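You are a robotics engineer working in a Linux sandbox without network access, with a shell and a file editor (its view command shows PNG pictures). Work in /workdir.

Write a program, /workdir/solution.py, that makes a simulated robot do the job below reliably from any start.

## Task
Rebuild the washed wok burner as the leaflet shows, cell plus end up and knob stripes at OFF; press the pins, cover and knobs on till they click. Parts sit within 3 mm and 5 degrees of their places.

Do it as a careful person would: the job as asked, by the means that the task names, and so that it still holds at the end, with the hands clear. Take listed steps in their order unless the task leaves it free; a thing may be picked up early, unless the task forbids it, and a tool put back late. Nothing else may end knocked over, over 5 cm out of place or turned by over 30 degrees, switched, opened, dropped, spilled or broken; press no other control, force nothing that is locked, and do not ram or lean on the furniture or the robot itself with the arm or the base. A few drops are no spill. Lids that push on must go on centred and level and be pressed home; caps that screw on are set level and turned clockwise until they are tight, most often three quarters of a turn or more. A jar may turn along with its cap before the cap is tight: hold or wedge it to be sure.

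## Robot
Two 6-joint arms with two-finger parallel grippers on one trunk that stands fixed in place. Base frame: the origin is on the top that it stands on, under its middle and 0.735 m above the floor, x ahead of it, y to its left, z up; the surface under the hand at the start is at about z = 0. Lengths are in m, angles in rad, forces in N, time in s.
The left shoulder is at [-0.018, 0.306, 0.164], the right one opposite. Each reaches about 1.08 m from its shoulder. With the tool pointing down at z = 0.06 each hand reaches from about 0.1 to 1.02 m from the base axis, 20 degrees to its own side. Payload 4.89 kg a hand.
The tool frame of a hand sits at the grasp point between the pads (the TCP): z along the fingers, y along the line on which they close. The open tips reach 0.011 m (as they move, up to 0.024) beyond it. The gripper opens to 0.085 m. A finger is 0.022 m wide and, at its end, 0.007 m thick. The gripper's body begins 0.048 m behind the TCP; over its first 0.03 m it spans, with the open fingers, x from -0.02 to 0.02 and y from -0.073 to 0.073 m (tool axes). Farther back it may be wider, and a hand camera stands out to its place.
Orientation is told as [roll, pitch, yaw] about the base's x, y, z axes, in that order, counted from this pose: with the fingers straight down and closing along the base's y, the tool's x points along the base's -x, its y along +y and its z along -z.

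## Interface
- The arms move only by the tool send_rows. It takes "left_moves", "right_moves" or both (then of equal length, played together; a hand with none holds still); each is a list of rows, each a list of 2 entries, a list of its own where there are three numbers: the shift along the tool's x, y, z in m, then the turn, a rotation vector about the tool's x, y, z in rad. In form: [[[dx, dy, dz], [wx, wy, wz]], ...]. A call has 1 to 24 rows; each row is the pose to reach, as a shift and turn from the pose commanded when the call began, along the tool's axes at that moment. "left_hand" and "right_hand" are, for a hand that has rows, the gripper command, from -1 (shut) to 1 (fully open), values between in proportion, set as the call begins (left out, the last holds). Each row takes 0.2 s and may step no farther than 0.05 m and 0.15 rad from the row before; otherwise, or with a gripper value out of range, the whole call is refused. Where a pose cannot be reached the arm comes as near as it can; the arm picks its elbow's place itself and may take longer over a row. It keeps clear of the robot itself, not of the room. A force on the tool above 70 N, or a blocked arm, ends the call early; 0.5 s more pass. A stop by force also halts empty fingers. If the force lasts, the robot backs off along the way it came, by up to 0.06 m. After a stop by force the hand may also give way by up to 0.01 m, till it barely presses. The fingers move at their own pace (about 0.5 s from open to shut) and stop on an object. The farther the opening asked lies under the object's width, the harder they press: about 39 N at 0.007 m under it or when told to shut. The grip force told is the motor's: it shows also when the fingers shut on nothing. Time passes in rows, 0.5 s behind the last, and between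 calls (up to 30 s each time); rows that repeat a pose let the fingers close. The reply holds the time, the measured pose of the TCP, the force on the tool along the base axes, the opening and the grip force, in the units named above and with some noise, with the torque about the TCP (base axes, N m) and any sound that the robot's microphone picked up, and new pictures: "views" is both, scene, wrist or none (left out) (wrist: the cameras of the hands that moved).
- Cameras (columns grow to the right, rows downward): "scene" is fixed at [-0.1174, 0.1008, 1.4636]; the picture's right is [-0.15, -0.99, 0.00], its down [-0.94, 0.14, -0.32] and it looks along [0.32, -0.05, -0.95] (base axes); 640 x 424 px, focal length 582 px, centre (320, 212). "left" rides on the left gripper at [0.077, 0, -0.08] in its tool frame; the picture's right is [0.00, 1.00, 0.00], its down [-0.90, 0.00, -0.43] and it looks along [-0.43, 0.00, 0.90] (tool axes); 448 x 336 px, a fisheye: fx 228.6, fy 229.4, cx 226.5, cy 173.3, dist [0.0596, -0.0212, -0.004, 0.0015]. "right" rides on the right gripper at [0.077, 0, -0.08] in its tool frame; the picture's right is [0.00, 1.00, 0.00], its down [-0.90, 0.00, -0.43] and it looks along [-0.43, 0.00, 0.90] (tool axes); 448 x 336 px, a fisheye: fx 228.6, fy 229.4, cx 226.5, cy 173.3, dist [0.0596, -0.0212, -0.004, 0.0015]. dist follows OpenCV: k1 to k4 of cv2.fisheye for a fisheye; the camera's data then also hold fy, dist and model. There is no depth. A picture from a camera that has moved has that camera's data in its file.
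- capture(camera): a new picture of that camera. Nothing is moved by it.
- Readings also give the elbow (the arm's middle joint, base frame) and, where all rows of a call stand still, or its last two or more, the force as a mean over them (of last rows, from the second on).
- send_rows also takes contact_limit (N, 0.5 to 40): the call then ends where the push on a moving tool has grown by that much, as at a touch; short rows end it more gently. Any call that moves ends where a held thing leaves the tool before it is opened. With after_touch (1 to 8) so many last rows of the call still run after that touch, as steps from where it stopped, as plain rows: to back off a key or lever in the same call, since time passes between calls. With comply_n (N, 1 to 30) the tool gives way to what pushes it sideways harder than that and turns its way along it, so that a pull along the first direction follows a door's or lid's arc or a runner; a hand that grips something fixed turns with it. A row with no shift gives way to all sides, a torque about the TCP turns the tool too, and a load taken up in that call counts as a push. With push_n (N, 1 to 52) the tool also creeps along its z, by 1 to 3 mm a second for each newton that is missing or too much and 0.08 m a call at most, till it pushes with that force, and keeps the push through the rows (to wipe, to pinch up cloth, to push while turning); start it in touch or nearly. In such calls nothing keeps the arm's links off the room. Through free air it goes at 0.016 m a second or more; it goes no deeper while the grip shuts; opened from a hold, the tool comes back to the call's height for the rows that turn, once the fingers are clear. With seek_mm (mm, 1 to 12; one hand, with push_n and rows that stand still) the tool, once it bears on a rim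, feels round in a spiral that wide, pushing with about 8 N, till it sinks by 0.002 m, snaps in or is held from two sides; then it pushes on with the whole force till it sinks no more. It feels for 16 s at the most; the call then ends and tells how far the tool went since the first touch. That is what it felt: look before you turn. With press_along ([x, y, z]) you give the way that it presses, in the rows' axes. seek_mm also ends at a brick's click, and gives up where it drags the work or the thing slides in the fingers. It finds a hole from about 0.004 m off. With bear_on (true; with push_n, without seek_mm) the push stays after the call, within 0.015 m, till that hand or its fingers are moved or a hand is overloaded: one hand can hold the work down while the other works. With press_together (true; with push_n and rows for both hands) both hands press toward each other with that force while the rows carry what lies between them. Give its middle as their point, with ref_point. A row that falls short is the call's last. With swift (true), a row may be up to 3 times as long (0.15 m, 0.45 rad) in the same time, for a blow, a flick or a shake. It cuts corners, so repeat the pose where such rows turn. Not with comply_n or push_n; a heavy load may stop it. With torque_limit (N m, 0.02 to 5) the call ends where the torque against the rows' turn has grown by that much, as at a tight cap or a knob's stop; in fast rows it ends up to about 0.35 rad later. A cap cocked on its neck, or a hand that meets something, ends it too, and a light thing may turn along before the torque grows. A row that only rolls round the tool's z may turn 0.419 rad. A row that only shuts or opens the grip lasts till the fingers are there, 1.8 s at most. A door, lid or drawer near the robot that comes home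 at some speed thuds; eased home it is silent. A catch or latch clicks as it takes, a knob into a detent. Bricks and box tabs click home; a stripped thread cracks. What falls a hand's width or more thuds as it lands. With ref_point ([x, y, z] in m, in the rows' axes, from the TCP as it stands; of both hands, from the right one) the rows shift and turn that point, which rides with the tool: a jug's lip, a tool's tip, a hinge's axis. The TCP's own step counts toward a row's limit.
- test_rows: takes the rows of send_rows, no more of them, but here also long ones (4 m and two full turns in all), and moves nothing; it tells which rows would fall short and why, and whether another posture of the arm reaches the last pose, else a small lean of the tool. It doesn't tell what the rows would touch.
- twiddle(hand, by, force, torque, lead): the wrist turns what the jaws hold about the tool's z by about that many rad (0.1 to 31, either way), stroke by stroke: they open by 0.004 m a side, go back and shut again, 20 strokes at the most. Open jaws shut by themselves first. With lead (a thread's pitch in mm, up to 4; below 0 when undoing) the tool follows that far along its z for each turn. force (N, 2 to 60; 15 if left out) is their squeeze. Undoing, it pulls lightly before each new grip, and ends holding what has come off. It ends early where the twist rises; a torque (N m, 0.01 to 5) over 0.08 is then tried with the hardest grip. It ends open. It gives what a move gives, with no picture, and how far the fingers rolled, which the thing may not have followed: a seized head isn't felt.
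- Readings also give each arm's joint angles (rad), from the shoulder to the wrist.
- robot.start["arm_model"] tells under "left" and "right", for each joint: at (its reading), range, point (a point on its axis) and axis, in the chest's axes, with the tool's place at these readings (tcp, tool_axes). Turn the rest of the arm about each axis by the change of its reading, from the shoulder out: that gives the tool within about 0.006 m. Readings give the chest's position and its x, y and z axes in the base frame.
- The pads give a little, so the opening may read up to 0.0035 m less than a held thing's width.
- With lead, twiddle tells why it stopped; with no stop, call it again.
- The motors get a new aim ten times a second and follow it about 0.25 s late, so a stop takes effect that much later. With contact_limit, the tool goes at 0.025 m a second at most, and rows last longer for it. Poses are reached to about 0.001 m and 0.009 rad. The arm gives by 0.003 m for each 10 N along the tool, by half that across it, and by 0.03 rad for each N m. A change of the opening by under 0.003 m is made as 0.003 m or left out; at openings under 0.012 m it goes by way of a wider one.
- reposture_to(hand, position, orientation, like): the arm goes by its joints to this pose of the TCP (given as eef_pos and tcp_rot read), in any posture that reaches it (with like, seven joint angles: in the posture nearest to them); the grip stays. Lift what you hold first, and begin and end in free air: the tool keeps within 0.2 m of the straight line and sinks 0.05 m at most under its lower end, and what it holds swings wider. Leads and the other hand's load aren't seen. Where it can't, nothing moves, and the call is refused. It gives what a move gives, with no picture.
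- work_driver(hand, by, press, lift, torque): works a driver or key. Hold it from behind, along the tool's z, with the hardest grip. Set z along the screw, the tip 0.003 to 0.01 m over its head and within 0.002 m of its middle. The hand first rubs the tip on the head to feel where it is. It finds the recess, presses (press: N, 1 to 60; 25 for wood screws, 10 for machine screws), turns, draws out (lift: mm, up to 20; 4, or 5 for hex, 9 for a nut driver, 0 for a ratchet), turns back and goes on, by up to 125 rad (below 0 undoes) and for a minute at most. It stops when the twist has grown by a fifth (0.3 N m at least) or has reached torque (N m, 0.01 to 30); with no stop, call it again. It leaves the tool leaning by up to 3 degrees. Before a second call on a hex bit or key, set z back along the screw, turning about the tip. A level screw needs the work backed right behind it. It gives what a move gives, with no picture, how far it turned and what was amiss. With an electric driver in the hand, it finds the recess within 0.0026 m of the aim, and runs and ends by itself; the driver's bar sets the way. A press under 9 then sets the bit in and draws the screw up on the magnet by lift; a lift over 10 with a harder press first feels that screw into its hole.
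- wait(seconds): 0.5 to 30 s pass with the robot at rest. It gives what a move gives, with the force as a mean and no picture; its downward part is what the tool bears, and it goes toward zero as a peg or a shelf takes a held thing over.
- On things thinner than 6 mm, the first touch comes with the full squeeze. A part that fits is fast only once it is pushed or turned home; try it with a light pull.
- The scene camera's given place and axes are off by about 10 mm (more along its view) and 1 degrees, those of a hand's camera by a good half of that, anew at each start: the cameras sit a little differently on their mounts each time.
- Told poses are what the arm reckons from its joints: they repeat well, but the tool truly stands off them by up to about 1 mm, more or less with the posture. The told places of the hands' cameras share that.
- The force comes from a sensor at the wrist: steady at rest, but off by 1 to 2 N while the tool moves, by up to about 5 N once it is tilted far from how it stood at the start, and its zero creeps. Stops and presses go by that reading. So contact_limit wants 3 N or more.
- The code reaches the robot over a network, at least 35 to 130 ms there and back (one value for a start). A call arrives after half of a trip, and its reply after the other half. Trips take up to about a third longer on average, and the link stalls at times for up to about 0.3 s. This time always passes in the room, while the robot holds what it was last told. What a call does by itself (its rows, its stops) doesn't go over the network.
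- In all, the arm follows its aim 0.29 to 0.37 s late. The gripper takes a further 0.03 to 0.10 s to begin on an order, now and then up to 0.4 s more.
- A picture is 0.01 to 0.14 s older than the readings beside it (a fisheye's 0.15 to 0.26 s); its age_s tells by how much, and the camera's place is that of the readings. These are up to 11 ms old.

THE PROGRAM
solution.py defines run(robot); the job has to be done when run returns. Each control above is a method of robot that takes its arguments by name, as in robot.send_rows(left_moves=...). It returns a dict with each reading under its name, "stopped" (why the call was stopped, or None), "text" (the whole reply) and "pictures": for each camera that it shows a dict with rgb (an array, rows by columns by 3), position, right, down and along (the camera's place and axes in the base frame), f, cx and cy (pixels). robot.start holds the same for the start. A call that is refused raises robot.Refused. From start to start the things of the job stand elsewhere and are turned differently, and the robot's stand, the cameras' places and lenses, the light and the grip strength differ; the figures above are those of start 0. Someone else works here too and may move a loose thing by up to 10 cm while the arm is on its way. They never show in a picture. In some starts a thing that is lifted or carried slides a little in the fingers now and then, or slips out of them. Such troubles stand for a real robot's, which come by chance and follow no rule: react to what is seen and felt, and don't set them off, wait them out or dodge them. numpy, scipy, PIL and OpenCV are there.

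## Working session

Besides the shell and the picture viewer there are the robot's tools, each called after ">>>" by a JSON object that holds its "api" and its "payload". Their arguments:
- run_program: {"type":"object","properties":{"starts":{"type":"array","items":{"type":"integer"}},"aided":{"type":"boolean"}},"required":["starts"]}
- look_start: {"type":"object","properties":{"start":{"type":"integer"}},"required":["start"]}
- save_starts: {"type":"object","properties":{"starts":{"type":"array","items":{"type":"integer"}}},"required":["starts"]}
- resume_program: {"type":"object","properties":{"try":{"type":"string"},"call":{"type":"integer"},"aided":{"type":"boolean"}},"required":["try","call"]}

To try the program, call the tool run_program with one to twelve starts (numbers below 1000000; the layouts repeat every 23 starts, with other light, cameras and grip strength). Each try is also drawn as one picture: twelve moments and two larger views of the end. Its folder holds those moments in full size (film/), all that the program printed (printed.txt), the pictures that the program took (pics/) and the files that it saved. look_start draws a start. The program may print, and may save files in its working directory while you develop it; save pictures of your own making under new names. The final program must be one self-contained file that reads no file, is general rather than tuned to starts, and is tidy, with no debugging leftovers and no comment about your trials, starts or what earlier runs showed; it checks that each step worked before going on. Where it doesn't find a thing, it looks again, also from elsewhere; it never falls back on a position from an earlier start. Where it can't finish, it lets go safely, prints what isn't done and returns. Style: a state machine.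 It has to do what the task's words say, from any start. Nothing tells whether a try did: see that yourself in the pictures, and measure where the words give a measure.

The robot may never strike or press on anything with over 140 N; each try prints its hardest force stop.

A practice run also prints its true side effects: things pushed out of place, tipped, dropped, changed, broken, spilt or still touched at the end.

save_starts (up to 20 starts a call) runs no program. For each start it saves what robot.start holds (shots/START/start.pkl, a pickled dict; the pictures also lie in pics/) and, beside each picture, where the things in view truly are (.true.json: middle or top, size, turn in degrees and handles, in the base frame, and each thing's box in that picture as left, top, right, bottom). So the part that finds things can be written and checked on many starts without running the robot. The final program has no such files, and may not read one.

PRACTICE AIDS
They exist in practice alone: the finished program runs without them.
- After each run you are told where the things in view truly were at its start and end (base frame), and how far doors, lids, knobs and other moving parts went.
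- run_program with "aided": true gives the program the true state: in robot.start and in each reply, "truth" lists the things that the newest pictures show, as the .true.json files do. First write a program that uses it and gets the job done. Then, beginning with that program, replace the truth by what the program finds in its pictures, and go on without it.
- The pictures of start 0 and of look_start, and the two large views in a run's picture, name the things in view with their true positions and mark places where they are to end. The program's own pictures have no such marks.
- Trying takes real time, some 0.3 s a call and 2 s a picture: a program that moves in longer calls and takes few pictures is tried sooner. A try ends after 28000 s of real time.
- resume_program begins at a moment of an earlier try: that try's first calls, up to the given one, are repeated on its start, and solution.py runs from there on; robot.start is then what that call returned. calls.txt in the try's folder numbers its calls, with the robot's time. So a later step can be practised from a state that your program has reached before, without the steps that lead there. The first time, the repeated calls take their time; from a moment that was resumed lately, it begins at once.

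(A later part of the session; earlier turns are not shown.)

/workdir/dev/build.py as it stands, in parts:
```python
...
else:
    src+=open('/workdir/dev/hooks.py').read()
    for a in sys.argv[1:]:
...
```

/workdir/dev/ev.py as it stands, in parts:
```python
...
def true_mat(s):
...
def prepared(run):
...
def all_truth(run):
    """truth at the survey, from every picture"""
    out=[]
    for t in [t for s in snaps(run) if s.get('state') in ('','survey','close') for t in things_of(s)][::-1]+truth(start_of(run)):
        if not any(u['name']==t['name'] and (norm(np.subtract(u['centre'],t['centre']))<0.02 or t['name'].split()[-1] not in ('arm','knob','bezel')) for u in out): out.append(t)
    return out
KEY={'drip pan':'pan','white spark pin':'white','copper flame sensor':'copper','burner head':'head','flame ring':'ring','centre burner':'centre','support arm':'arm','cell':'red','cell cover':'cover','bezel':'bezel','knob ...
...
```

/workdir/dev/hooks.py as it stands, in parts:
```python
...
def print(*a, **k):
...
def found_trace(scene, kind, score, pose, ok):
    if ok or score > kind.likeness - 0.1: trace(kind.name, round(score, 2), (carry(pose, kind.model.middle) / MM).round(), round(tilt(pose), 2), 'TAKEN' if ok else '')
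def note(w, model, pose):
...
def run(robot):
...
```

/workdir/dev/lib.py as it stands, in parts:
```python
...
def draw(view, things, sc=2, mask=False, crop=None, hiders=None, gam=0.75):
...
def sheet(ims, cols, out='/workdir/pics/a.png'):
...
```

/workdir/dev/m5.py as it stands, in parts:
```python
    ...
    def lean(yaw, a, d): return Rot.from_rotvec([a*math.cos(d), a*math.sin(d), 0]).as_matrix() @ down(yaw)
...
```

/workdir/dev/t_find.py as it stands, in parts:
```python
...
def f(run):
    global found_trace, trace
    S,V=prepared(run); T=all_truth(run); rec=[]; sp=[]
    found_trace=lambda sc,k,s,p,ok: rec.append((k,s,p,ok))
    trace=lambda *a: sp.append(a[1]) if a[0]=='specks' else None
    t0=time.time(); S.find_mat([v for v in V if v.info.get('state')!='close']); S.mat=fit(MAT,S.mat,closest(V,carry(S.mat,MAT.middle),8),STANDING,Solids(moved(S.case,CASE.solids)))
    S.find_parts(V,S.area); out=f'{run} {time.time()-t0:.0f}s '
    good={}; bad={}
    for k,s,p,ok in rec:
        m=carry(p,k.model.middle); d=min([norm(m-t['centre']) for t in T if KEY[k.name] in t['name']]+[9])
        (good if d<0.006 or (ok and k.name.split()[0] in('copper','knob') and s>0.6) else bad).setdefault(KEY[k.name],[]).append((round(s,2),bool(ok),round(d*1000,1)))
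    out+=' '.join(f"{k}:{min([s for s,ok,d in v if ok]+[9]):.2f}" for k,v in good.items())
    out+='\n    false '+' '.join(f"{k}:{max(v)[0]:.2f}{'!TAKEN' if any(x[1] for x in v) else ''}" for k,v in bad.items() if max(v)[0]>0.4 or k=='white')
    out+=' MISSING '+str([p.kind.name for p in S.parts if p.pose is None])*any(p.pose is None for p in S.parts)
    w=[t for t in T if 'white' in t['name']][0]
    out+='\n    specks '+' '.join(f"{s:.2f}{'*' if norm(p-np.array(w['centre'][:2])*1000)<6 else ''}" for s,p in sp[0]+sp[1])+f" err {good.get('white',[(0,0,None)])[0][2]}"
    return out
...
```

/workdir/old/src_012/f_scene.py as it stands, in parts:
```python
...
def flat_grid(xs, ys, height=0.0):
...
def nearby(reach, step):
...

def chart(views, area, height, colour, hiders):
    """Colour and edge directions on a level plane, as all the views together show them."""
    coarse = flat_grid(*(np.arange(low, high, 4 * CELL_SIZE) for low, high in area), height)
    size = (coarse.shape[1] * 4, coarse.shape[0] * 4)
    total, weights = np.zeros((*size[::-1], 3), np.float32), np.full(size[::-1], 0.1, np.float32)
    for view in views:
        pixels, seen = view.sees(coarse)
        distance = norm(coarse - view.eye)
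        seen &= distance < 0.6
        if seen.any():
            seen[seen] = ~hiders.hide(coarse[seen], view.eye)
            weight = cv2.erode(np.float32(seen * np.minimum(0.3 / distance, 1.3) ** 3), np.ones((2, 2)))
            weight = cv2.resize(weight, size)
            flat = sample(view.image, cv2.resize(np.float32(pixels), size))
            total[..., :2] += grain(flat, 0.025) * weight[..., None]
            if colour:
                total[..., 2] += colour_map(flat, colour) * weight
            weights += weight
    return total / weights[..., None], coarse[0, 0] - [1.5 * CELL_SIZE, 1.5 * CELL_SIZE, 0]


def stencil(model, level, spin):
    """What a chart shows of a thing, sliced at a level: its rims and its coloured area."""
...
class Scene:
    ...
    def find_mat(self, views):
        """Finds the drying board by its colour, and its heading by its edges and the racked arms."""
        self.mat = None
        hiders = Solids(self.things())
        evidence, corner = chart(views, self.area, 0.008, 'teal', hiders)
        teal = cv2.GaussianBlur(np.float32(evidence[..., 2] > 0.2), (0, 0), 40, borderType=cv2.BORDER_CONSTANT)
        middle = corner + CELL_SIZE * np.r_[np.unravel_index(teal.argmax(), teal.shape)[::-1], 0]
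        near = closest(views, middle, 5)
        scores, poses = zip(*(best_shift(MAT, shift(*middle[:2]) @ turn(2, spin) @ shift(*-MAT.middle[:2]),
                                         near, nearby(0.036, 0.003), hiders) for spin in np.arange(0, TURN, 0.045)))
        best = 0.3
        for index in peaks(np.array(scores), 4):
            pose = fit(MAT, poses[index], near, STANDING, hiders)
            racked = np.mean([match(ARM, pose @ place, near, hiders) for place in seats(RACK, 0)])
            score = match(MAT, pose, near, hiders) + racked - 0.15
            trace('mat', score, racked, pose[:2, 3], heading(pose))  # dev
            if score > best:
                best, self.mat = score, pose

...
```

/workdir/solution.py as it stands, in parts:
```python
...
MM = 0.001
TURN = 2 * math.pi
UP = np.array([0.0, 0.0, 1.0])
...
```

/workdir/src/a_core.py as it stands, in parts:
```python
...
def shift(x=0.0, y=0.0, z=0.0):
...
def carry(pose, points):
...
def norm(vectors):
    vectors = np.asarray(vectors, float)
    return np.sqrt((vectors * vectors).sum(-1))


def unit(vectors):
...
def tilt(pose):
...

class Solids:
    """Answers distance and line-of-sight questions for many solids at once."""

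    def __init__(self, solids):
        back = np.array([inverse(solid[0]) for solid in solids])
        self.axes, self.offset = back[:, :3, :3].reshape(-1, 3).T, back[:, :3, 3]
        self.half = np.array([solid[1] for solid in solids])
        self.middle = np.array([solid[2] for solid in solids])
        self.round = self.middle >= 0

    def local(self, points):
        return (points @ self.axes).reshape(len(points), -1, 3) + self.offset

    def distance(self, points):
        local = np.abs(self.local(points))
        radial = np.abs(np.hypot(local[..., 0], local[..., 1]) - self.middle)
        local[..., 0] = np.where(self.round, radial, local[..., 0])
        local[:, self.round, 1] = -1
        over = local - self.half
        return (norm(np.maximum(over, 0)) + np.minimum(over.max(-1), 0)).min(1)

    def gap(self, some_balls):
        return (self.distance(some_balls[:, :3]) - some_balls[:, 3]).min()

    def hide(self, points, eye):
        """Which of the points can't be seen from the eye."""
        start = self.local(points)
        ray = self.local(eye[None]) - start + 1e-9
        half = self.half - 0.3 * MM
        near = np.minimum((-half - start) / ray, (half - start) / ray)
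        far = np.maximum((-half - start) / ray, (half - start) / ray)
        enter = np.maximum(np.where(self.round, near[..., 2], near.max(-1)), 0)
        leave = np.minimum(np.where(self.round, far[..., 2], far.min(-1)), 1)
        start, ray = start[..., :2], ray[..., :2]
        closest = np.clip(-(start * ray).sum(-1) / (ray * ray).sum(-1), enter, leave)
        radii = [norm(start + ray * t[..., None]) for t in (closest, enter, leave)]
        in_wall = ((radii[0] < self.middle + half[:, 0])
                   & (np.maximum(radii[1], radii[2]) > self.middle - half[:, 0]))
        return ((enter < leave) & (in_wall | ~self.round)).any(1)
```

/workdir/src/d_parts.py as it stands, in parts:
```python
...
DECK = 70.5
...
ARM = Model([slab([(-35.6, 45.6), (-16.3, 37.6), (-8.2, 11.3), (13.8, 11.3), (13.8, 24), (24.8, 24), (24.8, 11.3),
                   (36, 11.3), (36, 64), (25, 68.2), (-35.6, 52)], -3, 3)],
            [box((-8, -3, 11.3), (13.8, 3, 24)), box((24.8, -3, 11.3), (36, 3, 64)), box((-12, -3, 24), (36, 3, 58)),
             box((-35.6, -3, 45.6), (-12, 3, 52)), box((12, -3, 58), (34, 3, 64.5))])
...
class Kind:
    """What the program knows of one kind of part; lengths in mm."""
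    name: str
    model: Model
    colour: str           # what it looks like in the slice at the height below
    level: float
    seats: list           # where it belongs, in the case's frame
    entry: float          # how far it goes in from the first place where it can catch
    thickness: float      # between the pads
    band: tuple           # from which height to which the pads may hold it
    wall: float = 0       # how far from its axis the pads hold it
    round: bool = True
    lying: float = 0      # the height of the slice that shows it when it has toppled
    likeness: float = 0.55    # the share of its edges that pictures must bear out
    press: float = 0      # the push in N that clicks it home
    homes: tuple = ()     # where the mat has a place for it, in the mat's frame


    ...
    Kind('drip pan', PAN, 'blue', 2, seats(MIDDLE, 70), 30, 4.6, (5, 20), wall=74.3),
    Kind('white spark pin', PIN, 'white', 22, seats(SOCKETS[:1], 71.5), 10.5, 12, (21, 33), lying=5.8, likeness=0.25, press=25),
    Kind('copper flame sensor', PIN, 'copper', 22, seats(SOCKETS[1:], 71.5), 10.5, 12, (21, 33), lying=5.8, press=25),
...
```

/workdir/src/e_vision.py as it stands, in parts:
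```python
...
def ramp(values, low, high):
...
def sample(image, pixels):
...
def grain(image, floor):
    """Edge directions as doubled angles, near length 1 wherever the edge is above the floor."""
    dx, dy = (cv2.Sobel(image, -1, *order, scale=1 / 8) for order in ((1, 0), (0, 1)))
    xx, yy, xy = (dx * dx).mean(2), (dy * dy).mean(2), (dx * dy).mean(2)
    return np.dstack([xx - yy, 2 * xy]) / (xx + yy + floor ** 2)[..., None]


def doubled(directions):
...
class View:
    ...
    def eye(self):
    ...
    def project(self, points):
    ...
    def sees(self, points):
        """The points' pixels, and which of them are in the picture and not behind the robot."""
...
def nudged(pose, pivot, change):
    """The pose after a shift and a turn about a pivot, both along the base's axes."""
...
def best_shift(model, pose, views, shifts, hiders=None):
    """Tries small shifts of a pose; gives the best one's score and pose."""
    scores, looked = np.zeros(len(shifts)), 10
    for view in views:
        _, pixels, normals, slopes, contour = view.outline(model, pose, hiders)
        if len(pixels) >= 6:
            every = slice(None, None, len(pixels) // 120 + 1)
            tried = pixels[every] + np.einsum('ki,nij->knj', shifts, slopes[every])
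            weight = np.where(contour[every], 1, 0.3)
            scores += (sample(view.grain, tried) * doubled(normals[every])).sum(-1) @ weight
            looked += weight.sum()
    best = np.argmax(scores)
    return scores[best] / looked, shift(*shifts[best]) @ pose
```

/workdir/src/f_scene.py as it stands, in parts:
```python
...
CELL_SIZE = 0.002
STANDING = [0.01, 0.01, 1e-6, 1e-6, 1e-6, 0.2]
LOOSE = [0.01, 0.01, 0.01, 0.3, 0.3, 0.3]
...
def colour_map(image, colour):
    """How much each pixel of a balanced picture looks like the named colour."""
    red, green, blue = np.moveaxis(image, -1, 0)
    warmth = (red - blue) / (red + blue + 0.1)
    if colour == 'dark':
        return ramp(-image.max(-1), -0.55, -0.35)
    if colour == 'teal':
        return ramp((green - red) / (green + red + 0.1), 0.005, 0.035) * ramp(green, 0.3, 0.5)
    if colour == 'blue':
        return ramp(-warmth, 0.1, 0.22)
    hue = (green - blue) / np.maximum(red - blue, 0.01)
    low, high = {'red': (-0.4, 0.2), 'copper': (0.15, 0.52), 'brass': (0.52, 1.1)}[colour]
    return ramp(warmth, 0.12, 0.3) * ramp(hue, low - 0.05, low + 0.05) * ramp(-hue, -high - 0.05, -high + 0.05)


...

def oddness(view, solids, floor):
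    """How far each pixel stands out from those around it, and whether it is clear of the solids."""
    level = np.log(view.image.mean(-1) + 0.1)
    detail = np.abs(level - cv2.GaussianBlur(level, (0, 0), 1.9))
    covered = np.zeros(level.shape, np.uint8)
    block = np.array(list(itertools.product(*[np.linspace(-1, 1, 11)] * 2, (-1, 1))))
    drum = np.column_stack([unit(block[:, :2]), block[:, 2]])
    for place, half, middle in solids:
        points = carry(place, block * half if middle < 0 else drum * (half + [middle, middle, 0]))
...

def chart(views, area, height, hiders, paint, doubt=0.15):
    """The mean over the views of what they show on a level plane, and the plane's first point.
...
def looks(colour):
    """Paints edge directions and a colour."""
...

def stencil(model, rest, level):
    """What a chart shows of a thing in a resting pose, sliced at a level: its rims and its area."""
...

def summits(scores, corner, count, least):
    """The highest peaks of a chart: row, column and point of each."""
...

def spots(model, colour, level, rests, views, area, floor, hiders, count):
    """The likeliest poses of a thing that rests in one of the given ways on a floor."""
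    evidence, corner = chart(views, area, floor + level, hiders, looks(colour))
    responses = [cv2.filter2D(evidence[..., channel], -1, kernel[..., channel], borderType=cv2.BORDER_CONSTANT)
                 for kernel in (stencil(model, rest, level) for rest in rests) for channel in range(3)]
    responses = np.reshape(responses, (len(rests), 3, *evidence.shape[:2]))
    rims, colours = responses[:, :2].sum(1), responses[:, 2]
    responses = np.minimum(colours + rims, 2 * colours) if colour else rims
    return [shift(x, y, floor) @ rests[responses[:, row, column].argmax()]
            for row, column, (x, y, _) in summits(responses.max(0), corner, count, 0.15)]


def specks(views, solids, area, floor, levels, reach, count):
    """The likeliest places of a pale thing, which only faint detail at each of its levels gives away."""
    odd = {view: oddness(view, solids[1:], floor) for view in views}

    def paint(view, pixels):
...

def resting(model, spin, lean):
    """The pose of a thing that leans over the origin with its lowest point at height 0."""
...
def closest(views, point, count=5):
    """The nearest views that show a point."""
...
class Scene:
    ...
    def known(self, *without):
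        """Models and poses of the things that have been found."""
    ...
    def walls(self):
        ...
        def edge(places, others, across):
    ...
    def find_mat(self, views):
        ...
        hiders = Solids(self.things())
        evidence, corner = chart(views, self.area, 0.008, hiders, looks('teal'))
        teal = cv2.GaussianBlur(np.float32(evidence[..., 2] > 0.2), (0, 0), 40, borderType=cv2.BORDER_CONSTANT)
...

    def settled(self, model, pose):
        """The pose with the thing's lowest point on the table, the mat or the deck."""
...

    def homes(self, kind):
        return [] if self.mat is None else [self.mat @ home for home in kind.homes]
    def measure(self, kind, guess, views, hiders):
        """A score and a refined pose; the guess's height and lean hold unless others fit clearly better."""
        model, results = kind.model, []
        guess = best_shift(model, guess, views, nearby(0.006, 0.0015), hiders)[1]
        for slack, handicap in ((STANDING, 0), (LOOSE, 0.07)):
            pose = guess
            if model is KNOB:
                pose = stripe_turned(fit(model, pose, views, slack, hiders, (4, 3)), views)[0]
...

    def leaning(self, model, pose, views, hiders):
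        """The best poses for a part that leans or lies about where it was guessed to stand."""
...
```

```bash
cd /workdir; export OMP_NUM_THREADS=1 OPENBLAS_NUM_THREADS=1
python3 - <<'E'
s=open('src/f_scene.py').read()
a=s.index('def oddness('); b=s.index('def stencil(')
s=s[:a]+'''def chart(views, area, height, colour, hiders):
    """Edge directions and a colour on a level plane, as all the views together show them."""
    coarse = flat_grid(*(np.arange(low, high, 4 * CELL_SIZE) for low, high in area), height)
    size = (coarse.shape[1] * 4, coarse.shape[0] * 4)
    total, weights = np.zeros((*size[::-1], 3), np.float32), np.full(size[::-1], 0.15, np.float32)
    for view in views:
        pixels, seen = view.sees(coarse)
        distance = norm(coarse - view.eye)
        seen &= distance < 0.55
        if seen.any():
            seen[seen] = ~hiders.hide(coarse[seen], view.eye)
            weight = cv2.erode(np.float32(seen * np.minimum(0.3 / distance, 1.4) ** 3), np.ones((2, 2)))
            weight = cv2.resize(weight, size)
            flat = sample(view.image, cv2.resize(np.float32(pixels), size))
            total[..., :2] += grain(flat, 0.025) * weight[..., None]
            if colour:
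                total[..., 2] += colour_map(flat, colour) * weight
            weights += weight
    return total / weights[..., None], coarse[0, 0] - [1.5 * CELL_SIZE, 1.5 * CELL_SIZE, 0]


'''+s[b:]
a=s.index('def summits('); b=s.index('def resting(')
s=s[:a]+'''def spots(model, colour, level, rests, views, area, floor, hiders, count):
    """The likeliest poses of a thing that rests in one of the given ways on a floor."""
    evidence, corner = chart(views, area, floor + level, colour, hiders)
    responses = [cv2.filter2D(evidence[..., channel], -1, kernel[..., channel], borderType=cv2.BORDER_CONSTANT)
                 for kernel in (stencil(model, rest, level) for rest in rests) for channel in range(3)]
    responses = np.reshape(responses, (len(rests), 3, *evidence.shape[:2]))
    rims, colours = responses[:, :2].sum(1), responses[:, 2]
    responses = np.minimum(colours + rims, 2 * colours) if colour else rims
    best = responses.max(0)
    rows, columns = np.nonzero((best == maximum_filter(best, 9)) & (best > 0.15))
    order = np.argsort(-best[rows, columns])[:count]
    return [shift(corner[0] + column * CELL_SIZE, corner[1] + row * CELL_SIZE, floor)
            @ rests[responses[:, row, column].argmax()] for row, column in zip(rows[order], columns[order])]


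'''+s[b:]
s=s.replace("chart(views, self.area, 0.008, hiders, looks('teal'))","chart(views, self.area, 0.008, 'teal', hiders)")
a=s.index('    def settled('); b=s.index('    def homes(')
s=s[:a]+'''    def grounded(self, points):
        """The points on the table, the mat or the deck that lie straight under or over these."""
        points, fixtures = np.array(points) * [1, 1, 0], Solids(self.fixtures())
        for height in (8, 15, DECK):
            points[fixtures.distance(points + 2 * MM * UP) < 0, 2] = height * MM
        return points

    def settled(self, model, pose):
        """The pose with the thing's lowest point on the ground under its middle."""
        ground = self.grounded([carry(pose, model.middle)])[0, 2]
        return shift(z=ground - carry(pose, model.edges[:, 0])[:, 2].min()) @ pose

'''+s[b:]
a=s.index('    def leaning(')
s=s[:a]+'''    def scan(self, kind, rests, points, views, count):
        """Tries a part's outline in each resting pose all round each point; gives the best poses."""
        things, shifts, tried = Solids(self.things()), nearby(0.012, 0.0015), []
        points = self.grounded(points)
        points = points[things.distance(points + 0.02 * UP) > -0.008]
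        distances = [np.where(view.sees(points + 0.02 * UP)[1] & ~things.hide(points + 0.035 * UP, view.eye),
                              norm(points - view.eye), 9) for view in views]
        for point, distance in zip(points, np.transpose(distances)):
            near = [views[index] for index in np.argsort(distance)[:4] if distance[index] < 0.4]
            around = point + nearby(0.012, 0.002) + 0.01 * UP
            if sum(norm(sample(view.grain, view.project(around))).max() > 0.3 for view in near) > 1:
                tried += sorted((best_shift(kind.model, shift(*point) @ rest, near, shifts) for rest in rests),
                                key=lambda entry: -entry[0])[:2]
        poses = (pose for _, pose in sorted(tried, key=lambda entry: -entry[0]))
        return list(itertools.islice((pose for pose in poses if self.vacant(kind, pose)), count))

    def guesses(self, kind, views, area, floors, toppled):
        """Poses at which a part of this kind may stand or, with toppled, may lie or lean."""
        model, hiders = kind.model, Solids(self.things())
        spins = np.arange(0, TURN, TURN / 24)
        upright = [resting(model, spin, 0) for spin in (spins if model is ARM else [0])]
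        sides = (1, -1) if model is ARM else (1,)
        leaning, lying = ([resting(model, spin, side * lean) for spin in spins for side in sides for lean in leans]
                          for leans in ((0.45, 0.9), (TURN / 4,)))
        if kind.colour == 'white':
            points = flat_grid(*(np.arange(low + 0.012, high, 0.024) for low, high in area)).reshape(-1, 3)
            return self.scan(kind, leaning + lying if toppled else upright, points, views, 10)
        level, rests = (kind.lying, lying) if toppled else (kind.level, upright)
        found = [self.settled(model, spot) for floor in floors for spot in
                 spots(model, kind.colour, level * MM, rests, views, area, floor, hiders, len(kind.seats) + 5)]
        if toppled and found:
            return found + self.scan(kind, leaning, [carry(pose, model.middle) for pose in found], views, 6)
        return self.homes(kind) + found

    def candidates(self, kind, views, guesses):
        """Scores and poses of what may be parts of this kind."""
        model, hiders, found = kind.model, Solids(self.things()), []
        for guess in guesses:
            middle = carry(guess, model.middle)
            near = closest(views, middle)
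            taken = any(score > 0.65 and norm(carry(pose, model.middle) - middle) < 0.012 for score, pose in found)
            if len(near) > 1 and not taken and self.vacant(kind, guess, 0.006):
                found.append(self.measure(kind, guess, near, hiders))
        return found

    def vacant(self, kind, pose, overlap=0.5 * MM):
        """Whether a part could be there without running into what is known."""
        cores = [carry(pose @ place, [max(middle, 0), 0, 0]) for place, _, middle in kind.model.solids]
        solids = [solid for solid in self.things() + self.walls() if solid[0][2, 3] > 0.016 or solid[2] >= 0]
        return Solids(solids).distance(np.array(cores)).min() > -overlap

    def find_parts(self, views, area, floors=(0.004,), toppled=False):
        """Looks for the parts whose places aren't known: the plainest first, as they hide the others."""
        plain, dark = ('blue', 'brass', 'red', 'copper'), ('dark', None)
        for colours, least in ((plain, 0.58), (dark, 0.62), (plain + dark, 0.5), (('white',), 0.48)):
            missing = [part for part in self.parts if part.pose is None and part.kind.colour in colours
                       and (part.kind.lying or not toppled)]
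            found = [(score, kind, pose) for kind in dict.fromkeys(part.kind for part in missing) for score, pose
                     in self.candidates(kind, views, self.guesses(kind, views, area, floors, toppled))]
            for score, kind, pose in sorted(found, key=lambda entry: -entry[0]):
                part = next((part for part in missing if part.kind is kind and part.pose is None), None)
                ok = part and score > least and self.vacant(kind, pose)  # dev
                found_trace(self, kind, score, pose, ok)  # dev
                if part and score > least and self.vacant(kind, pose):
                    part.pose = pose
'''
open('src/f_scene.py','w').write(s)
s=open('src/d_parts.py').read()
s=s.replace("    likeness: float = 0.55    # the share of its edges that pictures must bear out\n","").replace(" likeness=0.25,","")
open('src/d_parts.py','w').write(s)
s=open('dev/hooks.py').read()
s=s.replace("score > kind.likeness - 0.1","score > 0.42")
open('dev/hooks.py','w').write(s)
s=open('dev/t_find.py').read()
a=s.index("    w=[t for t"); b=s.index("    return out")
s=s[:a]+s[b:]
open('dev/t_find.py','w').write(s)
E
cat > dev/t_x.py <<'E'
exec(open('/workdir/dev/ev.py').read())
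import cProfile,pstats
found_trace=lambda sc,k,s,p,ok: print(k.name,round(s,2),(carry(p,k.model.middle)/MM).round(),round(tilt(p),2),ok) if 'cover' in k.name else 0
S,V=prepared('012_start4'); S.mat=true_mat(4)
cProfile.run("S.find_parts(V,S.area)",'/tmp/p'); pstats.Stats('/tmp/p').sort_stats('tottime').print_stats(8)
print([t for t in all_truth('012_start4') if 'cover' in t['name']], [p.kind.name for p in S.parts if p.pose is None])
c=np.array([t for t in all_truth('012_start4') if 'cover' in t['name']][0]['centre'])
sheet([draw(v,[],sc=3,crop=(c,280)) for v in closest(V,c)],5)
E
python3 dev/t_x.py | cut -c1-200 | grep -v '^$'
```

```text
cell cover 0.45 [ 166. -650.   13.] 0.04 False
cell cover 0.4 [ 499. -377.   10.] 0.0 False
cell cover 0.4 [ 240. -342.   25.] 0.0 False
cell cover 0.33 [ 238. -409.   25.] 0.0 False
cell cover 0.17 [ 181. -634.   10.] 0.0 False
cell cover 0.14 [ 235. -482.   18.] 0.0 False
cell cover 0.42 [ 497. -377.   12.] 0.11 False
cell cover 0.34 [210. 318.  10.] 0.0 False
cell cover 0.29 [ 425. -533.   18.] 0.0 False
cell cover 0.24 [209. 331.  10.] 0.0 False
cell cover 0.12 [ 182. -635.   10.] 0.0 False
cell cover 0.0 [173. 130.  10.] 0.0 False
Thu Dec 24 01:56:41 2026    /tmp/p
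         2712737 function calls (2712701 primitive calls) in 33.322 seconds
   Ordered by: internal time
   List reduced from 307 to 8 due to restriction <8>
   ncalls  tottime  percall  cumtime  percall filename:lineno(function)
   188544   14.005    0.000   14.005    0.000 {method 'reduce' of 'numpy.ufunc' objects}
    10978    5.039    0.000   13.858    0.001 /workdir/src/a_core.py:235(hide)
    13888    2.870    0.000    2.870    0.000 {built-in method numpy._core._multiarray_umath.c_einsum}
       11    1.189    0.108   16.670    1.515 /workdir/src/f_scene.py:32(chart)
      102    1.111    0.011    1.111    0.011 {filter2D}
    14919    1.024    0.000    1.024    0.000 {remap}
    86427    0.653    0.000    3.482    0.000 /workdir/src/a_core.py:64(norm)
      286    0.619    0.002    4.676    0.016 /workdir/src/e_vision.py:25(grain)
[{'name': 'cell cover', 'centre': [0.496, -0.376, 0.016], 'size': [0.043, 0.043, 0.021], 'yaw': -7.0, 'tilt': 15, 'foot_top_z': [-0.001, 0.032]}] ['cell cover']
```

View /workdir/pics/a.png

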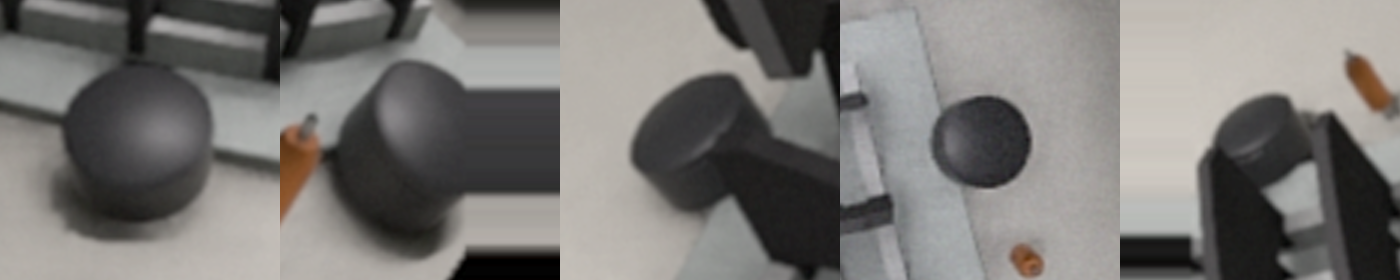

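```bash
cd /workdir; export OMP_NUM_THREADS=1 OPENBLAS_NUM_THREADS=1
python3 - <<'E'
s=open('src/a_core.py').read()
s=s.replace("    return np.sqrt((vectors * vectors).sum(-1))","    return np.sqrt(np.einsum('...i,...i', vectors, vectors))")
a=s.index('class Solids:')
s=s[:a]+'''class Solids:
    """Answers distance and line-of-sight questions for many solids at once."""

    def __init__(self, solids):
        places, halves, self.middle = (np.array(column) for column in zip(*solids))
        self.axes = np.ascontiguousarray(places[:, :3, :3].T)
        self.offset = np.einsum('sij,si->js', places[:, :3, :3], places[:, :3, 3])[:, None]
        self.half, self.round = halves.T[:, None], self.middle >= 0

    def local(self, points):
        """The points in each solid's frame, by axis, point and solid."""
        return points @ self.axes - self.offset

    def distance(self, points):
        x, y, z = np.abs(self.local(points))
        x, y = np.where(self.round, np.abs(np.sqrt(x * x + y * y) - self.middle), x), np.where(self.round, -1, y)
        over = np.array([x, y, z]) - self.half
        return (np.sqrt((np.maximum(over, 0) ** 2).sum(0)) + np.minimum(over.max(0), 0)).min(1)

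    def gap(self, some_balls):
        return (self.distance(some_balls[:, :3]) - some_balls[:, 3]).min()

    def hide(self, points, eye):
        """Which of the points can't be seen from the eye."""
        start = self.local(points).astype(np.float32)
        ray = self.local(eye[None]).astype(np.float32) - start + 1e-9
        half = np.copysign(np.float32(self.half - 0.3 * MM), ray)
        near, far = (-half - start) / ray, (half - start) / ray
        enter = np.maximum(np.where(self.round, near[2], near.max(0)), 0)
        leave = np.minimum(np.where(self.round, far[2], far.min(0)), 1)
        start, ray = start[:2], ray[:2]
        closest = np.clip(-(start * ray).sum(0) / (ray * ray).sum(0), enter, leave)
        least, first, last = (np.sqrt(((start + ray * t) ** 2).sum(0)) for t in (closest, enter, leave))
        wall = self.half[0] - 0.3 * MM
        in_wall = (least < self.middle + wall) & (np.maximum(first, last) > self.middle - wall)
        return ((enter < leave) & (in_wall | ~self.round)).any(1)
'''
open('src/a_core.py','w').write(s)
s=open('src/f_scene.py').read()
s=s.replace('''    def homes(self, kind):''','''    def propped(self, model, pose):
        """The pose with one side raised, where the thing stands across the mat's edge."""
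        middle, points = carry(pose, model.middle), carry(pose, model.edges[::3, 0])
        heights = np.minimum(self.grounded(points)[:, 2], 8 * MM)
        if np.ptp(heights) == 0:
            return pose
        uphill = unit((heights - heights.mean()) @ points * [1, 1, 0])
        lean = 5.5 * MM / ((points - middle) @ uphill).max()
        return nudged(pose, middle, np.r_[0, 0, 5.5 * MM - points[:, 2].min(), np.cross(uphill, UP) * min(lean, 0.4)])

    def homes(self, kind):''')
s=s.replace('''        guess = best_shift(model, guess, views, nearby(0.006, 0.0015), hiders)[1]
        for slack, handicap in ((STANDING, 0), (LOOSE, 0.07)):
            pose = guess
''','''        for pose, slack, handicap in ((guess, STANDING, 0), (self.propped(model, guess), LOOSE, 0.06)):
            pose = best_shift(model, pose, views, nearby(0.006, 0.0015), hiders)[1]
''')
open('src/f_scene.py','w').write(s)
s=open('src/e_vision.py').read()
s=s.replace("xx, yy, xy = (dx * dx).mean(2), (dy * dy).mean(2), (dx * dy).mean(2)","xx, yy, xy = (product @ np.full(3, 1 / 3, np.float32) for product in (dx * dx, dy * dy, dx * dy))")
s=s.replace("tried = pixels[every] + np.einsum('ki,nij->knj', shifts, slopes[every])","tried = pixels[every] + np.tensordot(shifts, slopes[every], (1, 1))")
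s=s.replace("scores += (sample(view.grain, tried) * doubled(normals[every])).sum(-1) @ weight","scores += np.tensordot(sample(view.grain, tried), doubled(normals[every]) * weight[:, None])")
open('src/e_vision.py','w').write(s)
s=open('src/f_scene.py').read()
s=s.replace("ramp(-image.max(-1), -0.55, -0.35)","ramp(-np.maximum(np.maximum(red, green), blue), -0.55, -0.35)")
open('src/f_scene.py','w').write(s)
E
python3 dev/t_x.py | cut -c1-150 | grep -v '^$' | head -20; python3 dev/t_find.py
```

```text
cell cover 0.68 [ 497. -377.   16.] 0.24 True
cell cover 0.46 [ 166. -650.   13.] 0.04 None
cell cover 0.4 [ 240. -342.   25.] 0.0 None
cell cover 0.34 [ 238. -410.   24.] 0.19 None
cell cover 0.17 [ 180. -637.   12.] 0.21 None
cell cover 0.14 [ 235. -482.   18.] 0.0 None
Thu Dec 24 01:57:21 2026    /tmp/p
         2957477 function calls (2957459 primitive calls) in 12.263 seconds
   Ordered by: internal time
   List reduced from 323 to 8 due to restriction <8>
   ncalls  tottime  percall  cumtime  percall filename:lineno(function)
       99    1.153    0.012    1.153    0.012 {filter2D}
       10    1.093    0.109    4.626    0.463 /workdir/src/f_scene.py:32(chart)
    10990    1.010    0.000    2.029    0.000 /workdir/src/a_core.py:233(hide)
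    14649    0.938    0.000    0.938    0.000 {remap}
   131167    0.661    0.000    0.661    0.000 {method 'reduce' of 'numpy.ufunc' objects}
      260    0.563    0.002    1.205    0.005 /workdir/src/e_vision.py:25(grain)
    20354    0.440    0.000    1.311    0.000 /workdir/src/e_vision.py:70(project)
      520    0.340    0.001    0.340    0.001 {Sobel}
[{'name': 'cell cover', 'centre': [0.496, -0.376, 0.016], 'size': [0.043, 0.043, 0.021], 'yaw': -7.0, 'tilt': 15, 'foot_top_z': [-0.001, 0.032]}] []
012_start0 15s ring:0.87 pan:0.75 centre:0.71 red:0.66 copper:0.60 cover:0.91 knob:0.78 arm:0.64 bezel:0.69 head:0.71 white:0.59
    false bezel:0.43 white:0.32 MISSING 
012_start1 14s ring:0.91 centre:0.84 pan:0.80 copper:0.75 red:0.73 knob:0.72 cover:0.88 bezel:0.83 arm:0.78 head:0.70 white:0.64
    false cover:0.47 bezel:0.41 white:0.29 MISSING 
012_start10 13s ring:0.91 centre:0.85 pan:0.80 red:0.72 copper:0.70 cover:0.92 knob:0.88 bezel:0.82 arm:0.75 head:0.72 white:0.56
    false bezel:0.48 cover:0.46 white:0.67 MISSING 
012_start11 15s ring:0.93 pan:0.81 centre:0.76 copper:0.73 red:0.67 cover:0.93 bezel:0.86 arm:0.75 knob:0.77 head:0.69 white:0.59
    false cover:0.59 arm:0.51 bezel:0.47 white:0.35 MISSING 
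012_start12 17s ring:0.87 pan:0.78 centre:0.73 red:0.61 copper:0.60 cover:0.90 knob:0.78 arm:0.59 bezel:0.70 head:0.70 white:0.59
    false bezel:0.45 cover:0.43 white:0.33 MISSING 
012_start13 14s ring:0.92 pan:0.82 centre:0.77 copper:0.71 red:0.68 knob:0.85 bezel:0.81 cover:0.81 arm:0.67 head:0.71 white:0.57
    false arm:0.52 white:0.47 MISSING 
012_start3 14s ring:0.82 centre:0.79 pan:0.78 copper:0.72 red:0.65 cover:0.91 knob:0.71 bezel:0.74 arm:0.62 head:0.74 white:0.62
    false arm:0.51 cover:0.44 bezel:0.42 white:0.39 MISSING 
012_start4 13s ring:0.90 pan:0.80 centre:0.70 copper:0.66 red:0.63 knob:0.80 bezel:0.80 arm:0.72 head:0.71 cover:0.68 white:0.59
    false cover:0.46 head:0.44 white:0.30 MISSING 
012_start6 13s ring:0.94 centre:0.79 pan:0.77 red:0.69 copper:0.64 cover:0.89 bezel:0.78 knob:0.74 arm:0.63 head:0.70 white:0.59
    false cover:0.48 white:0.32 MISSING 
012_start7 14s ring:0.91 pan:0.75 centre:0.72 copper:0.59 red:0.52 bezel:0.77 knob:0.77 head:0.72 arm:0.62 cover:0.63 white:0.52
    false cover:0.52 white:0.46 MISSING 
012_start8 13s ring:0.88 centre:0.81 pan:0.72 red:0.64 copper:0.59 knob:0.83 cover:0.84 bezel:0.79 arm:0.74 head:0.67 white:0.53
    false bezel:0.41 white:0.29 MISSING 
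012_start9 16s ring:0.94 pan:0.85 centre:0.74 red:0.65 copper:0.64 cover:0.88 knob:0.85 bezel:0.71 arm:0.67 head:0.70 white:0.56
    false white:0.29 MISSING ['knob']
```

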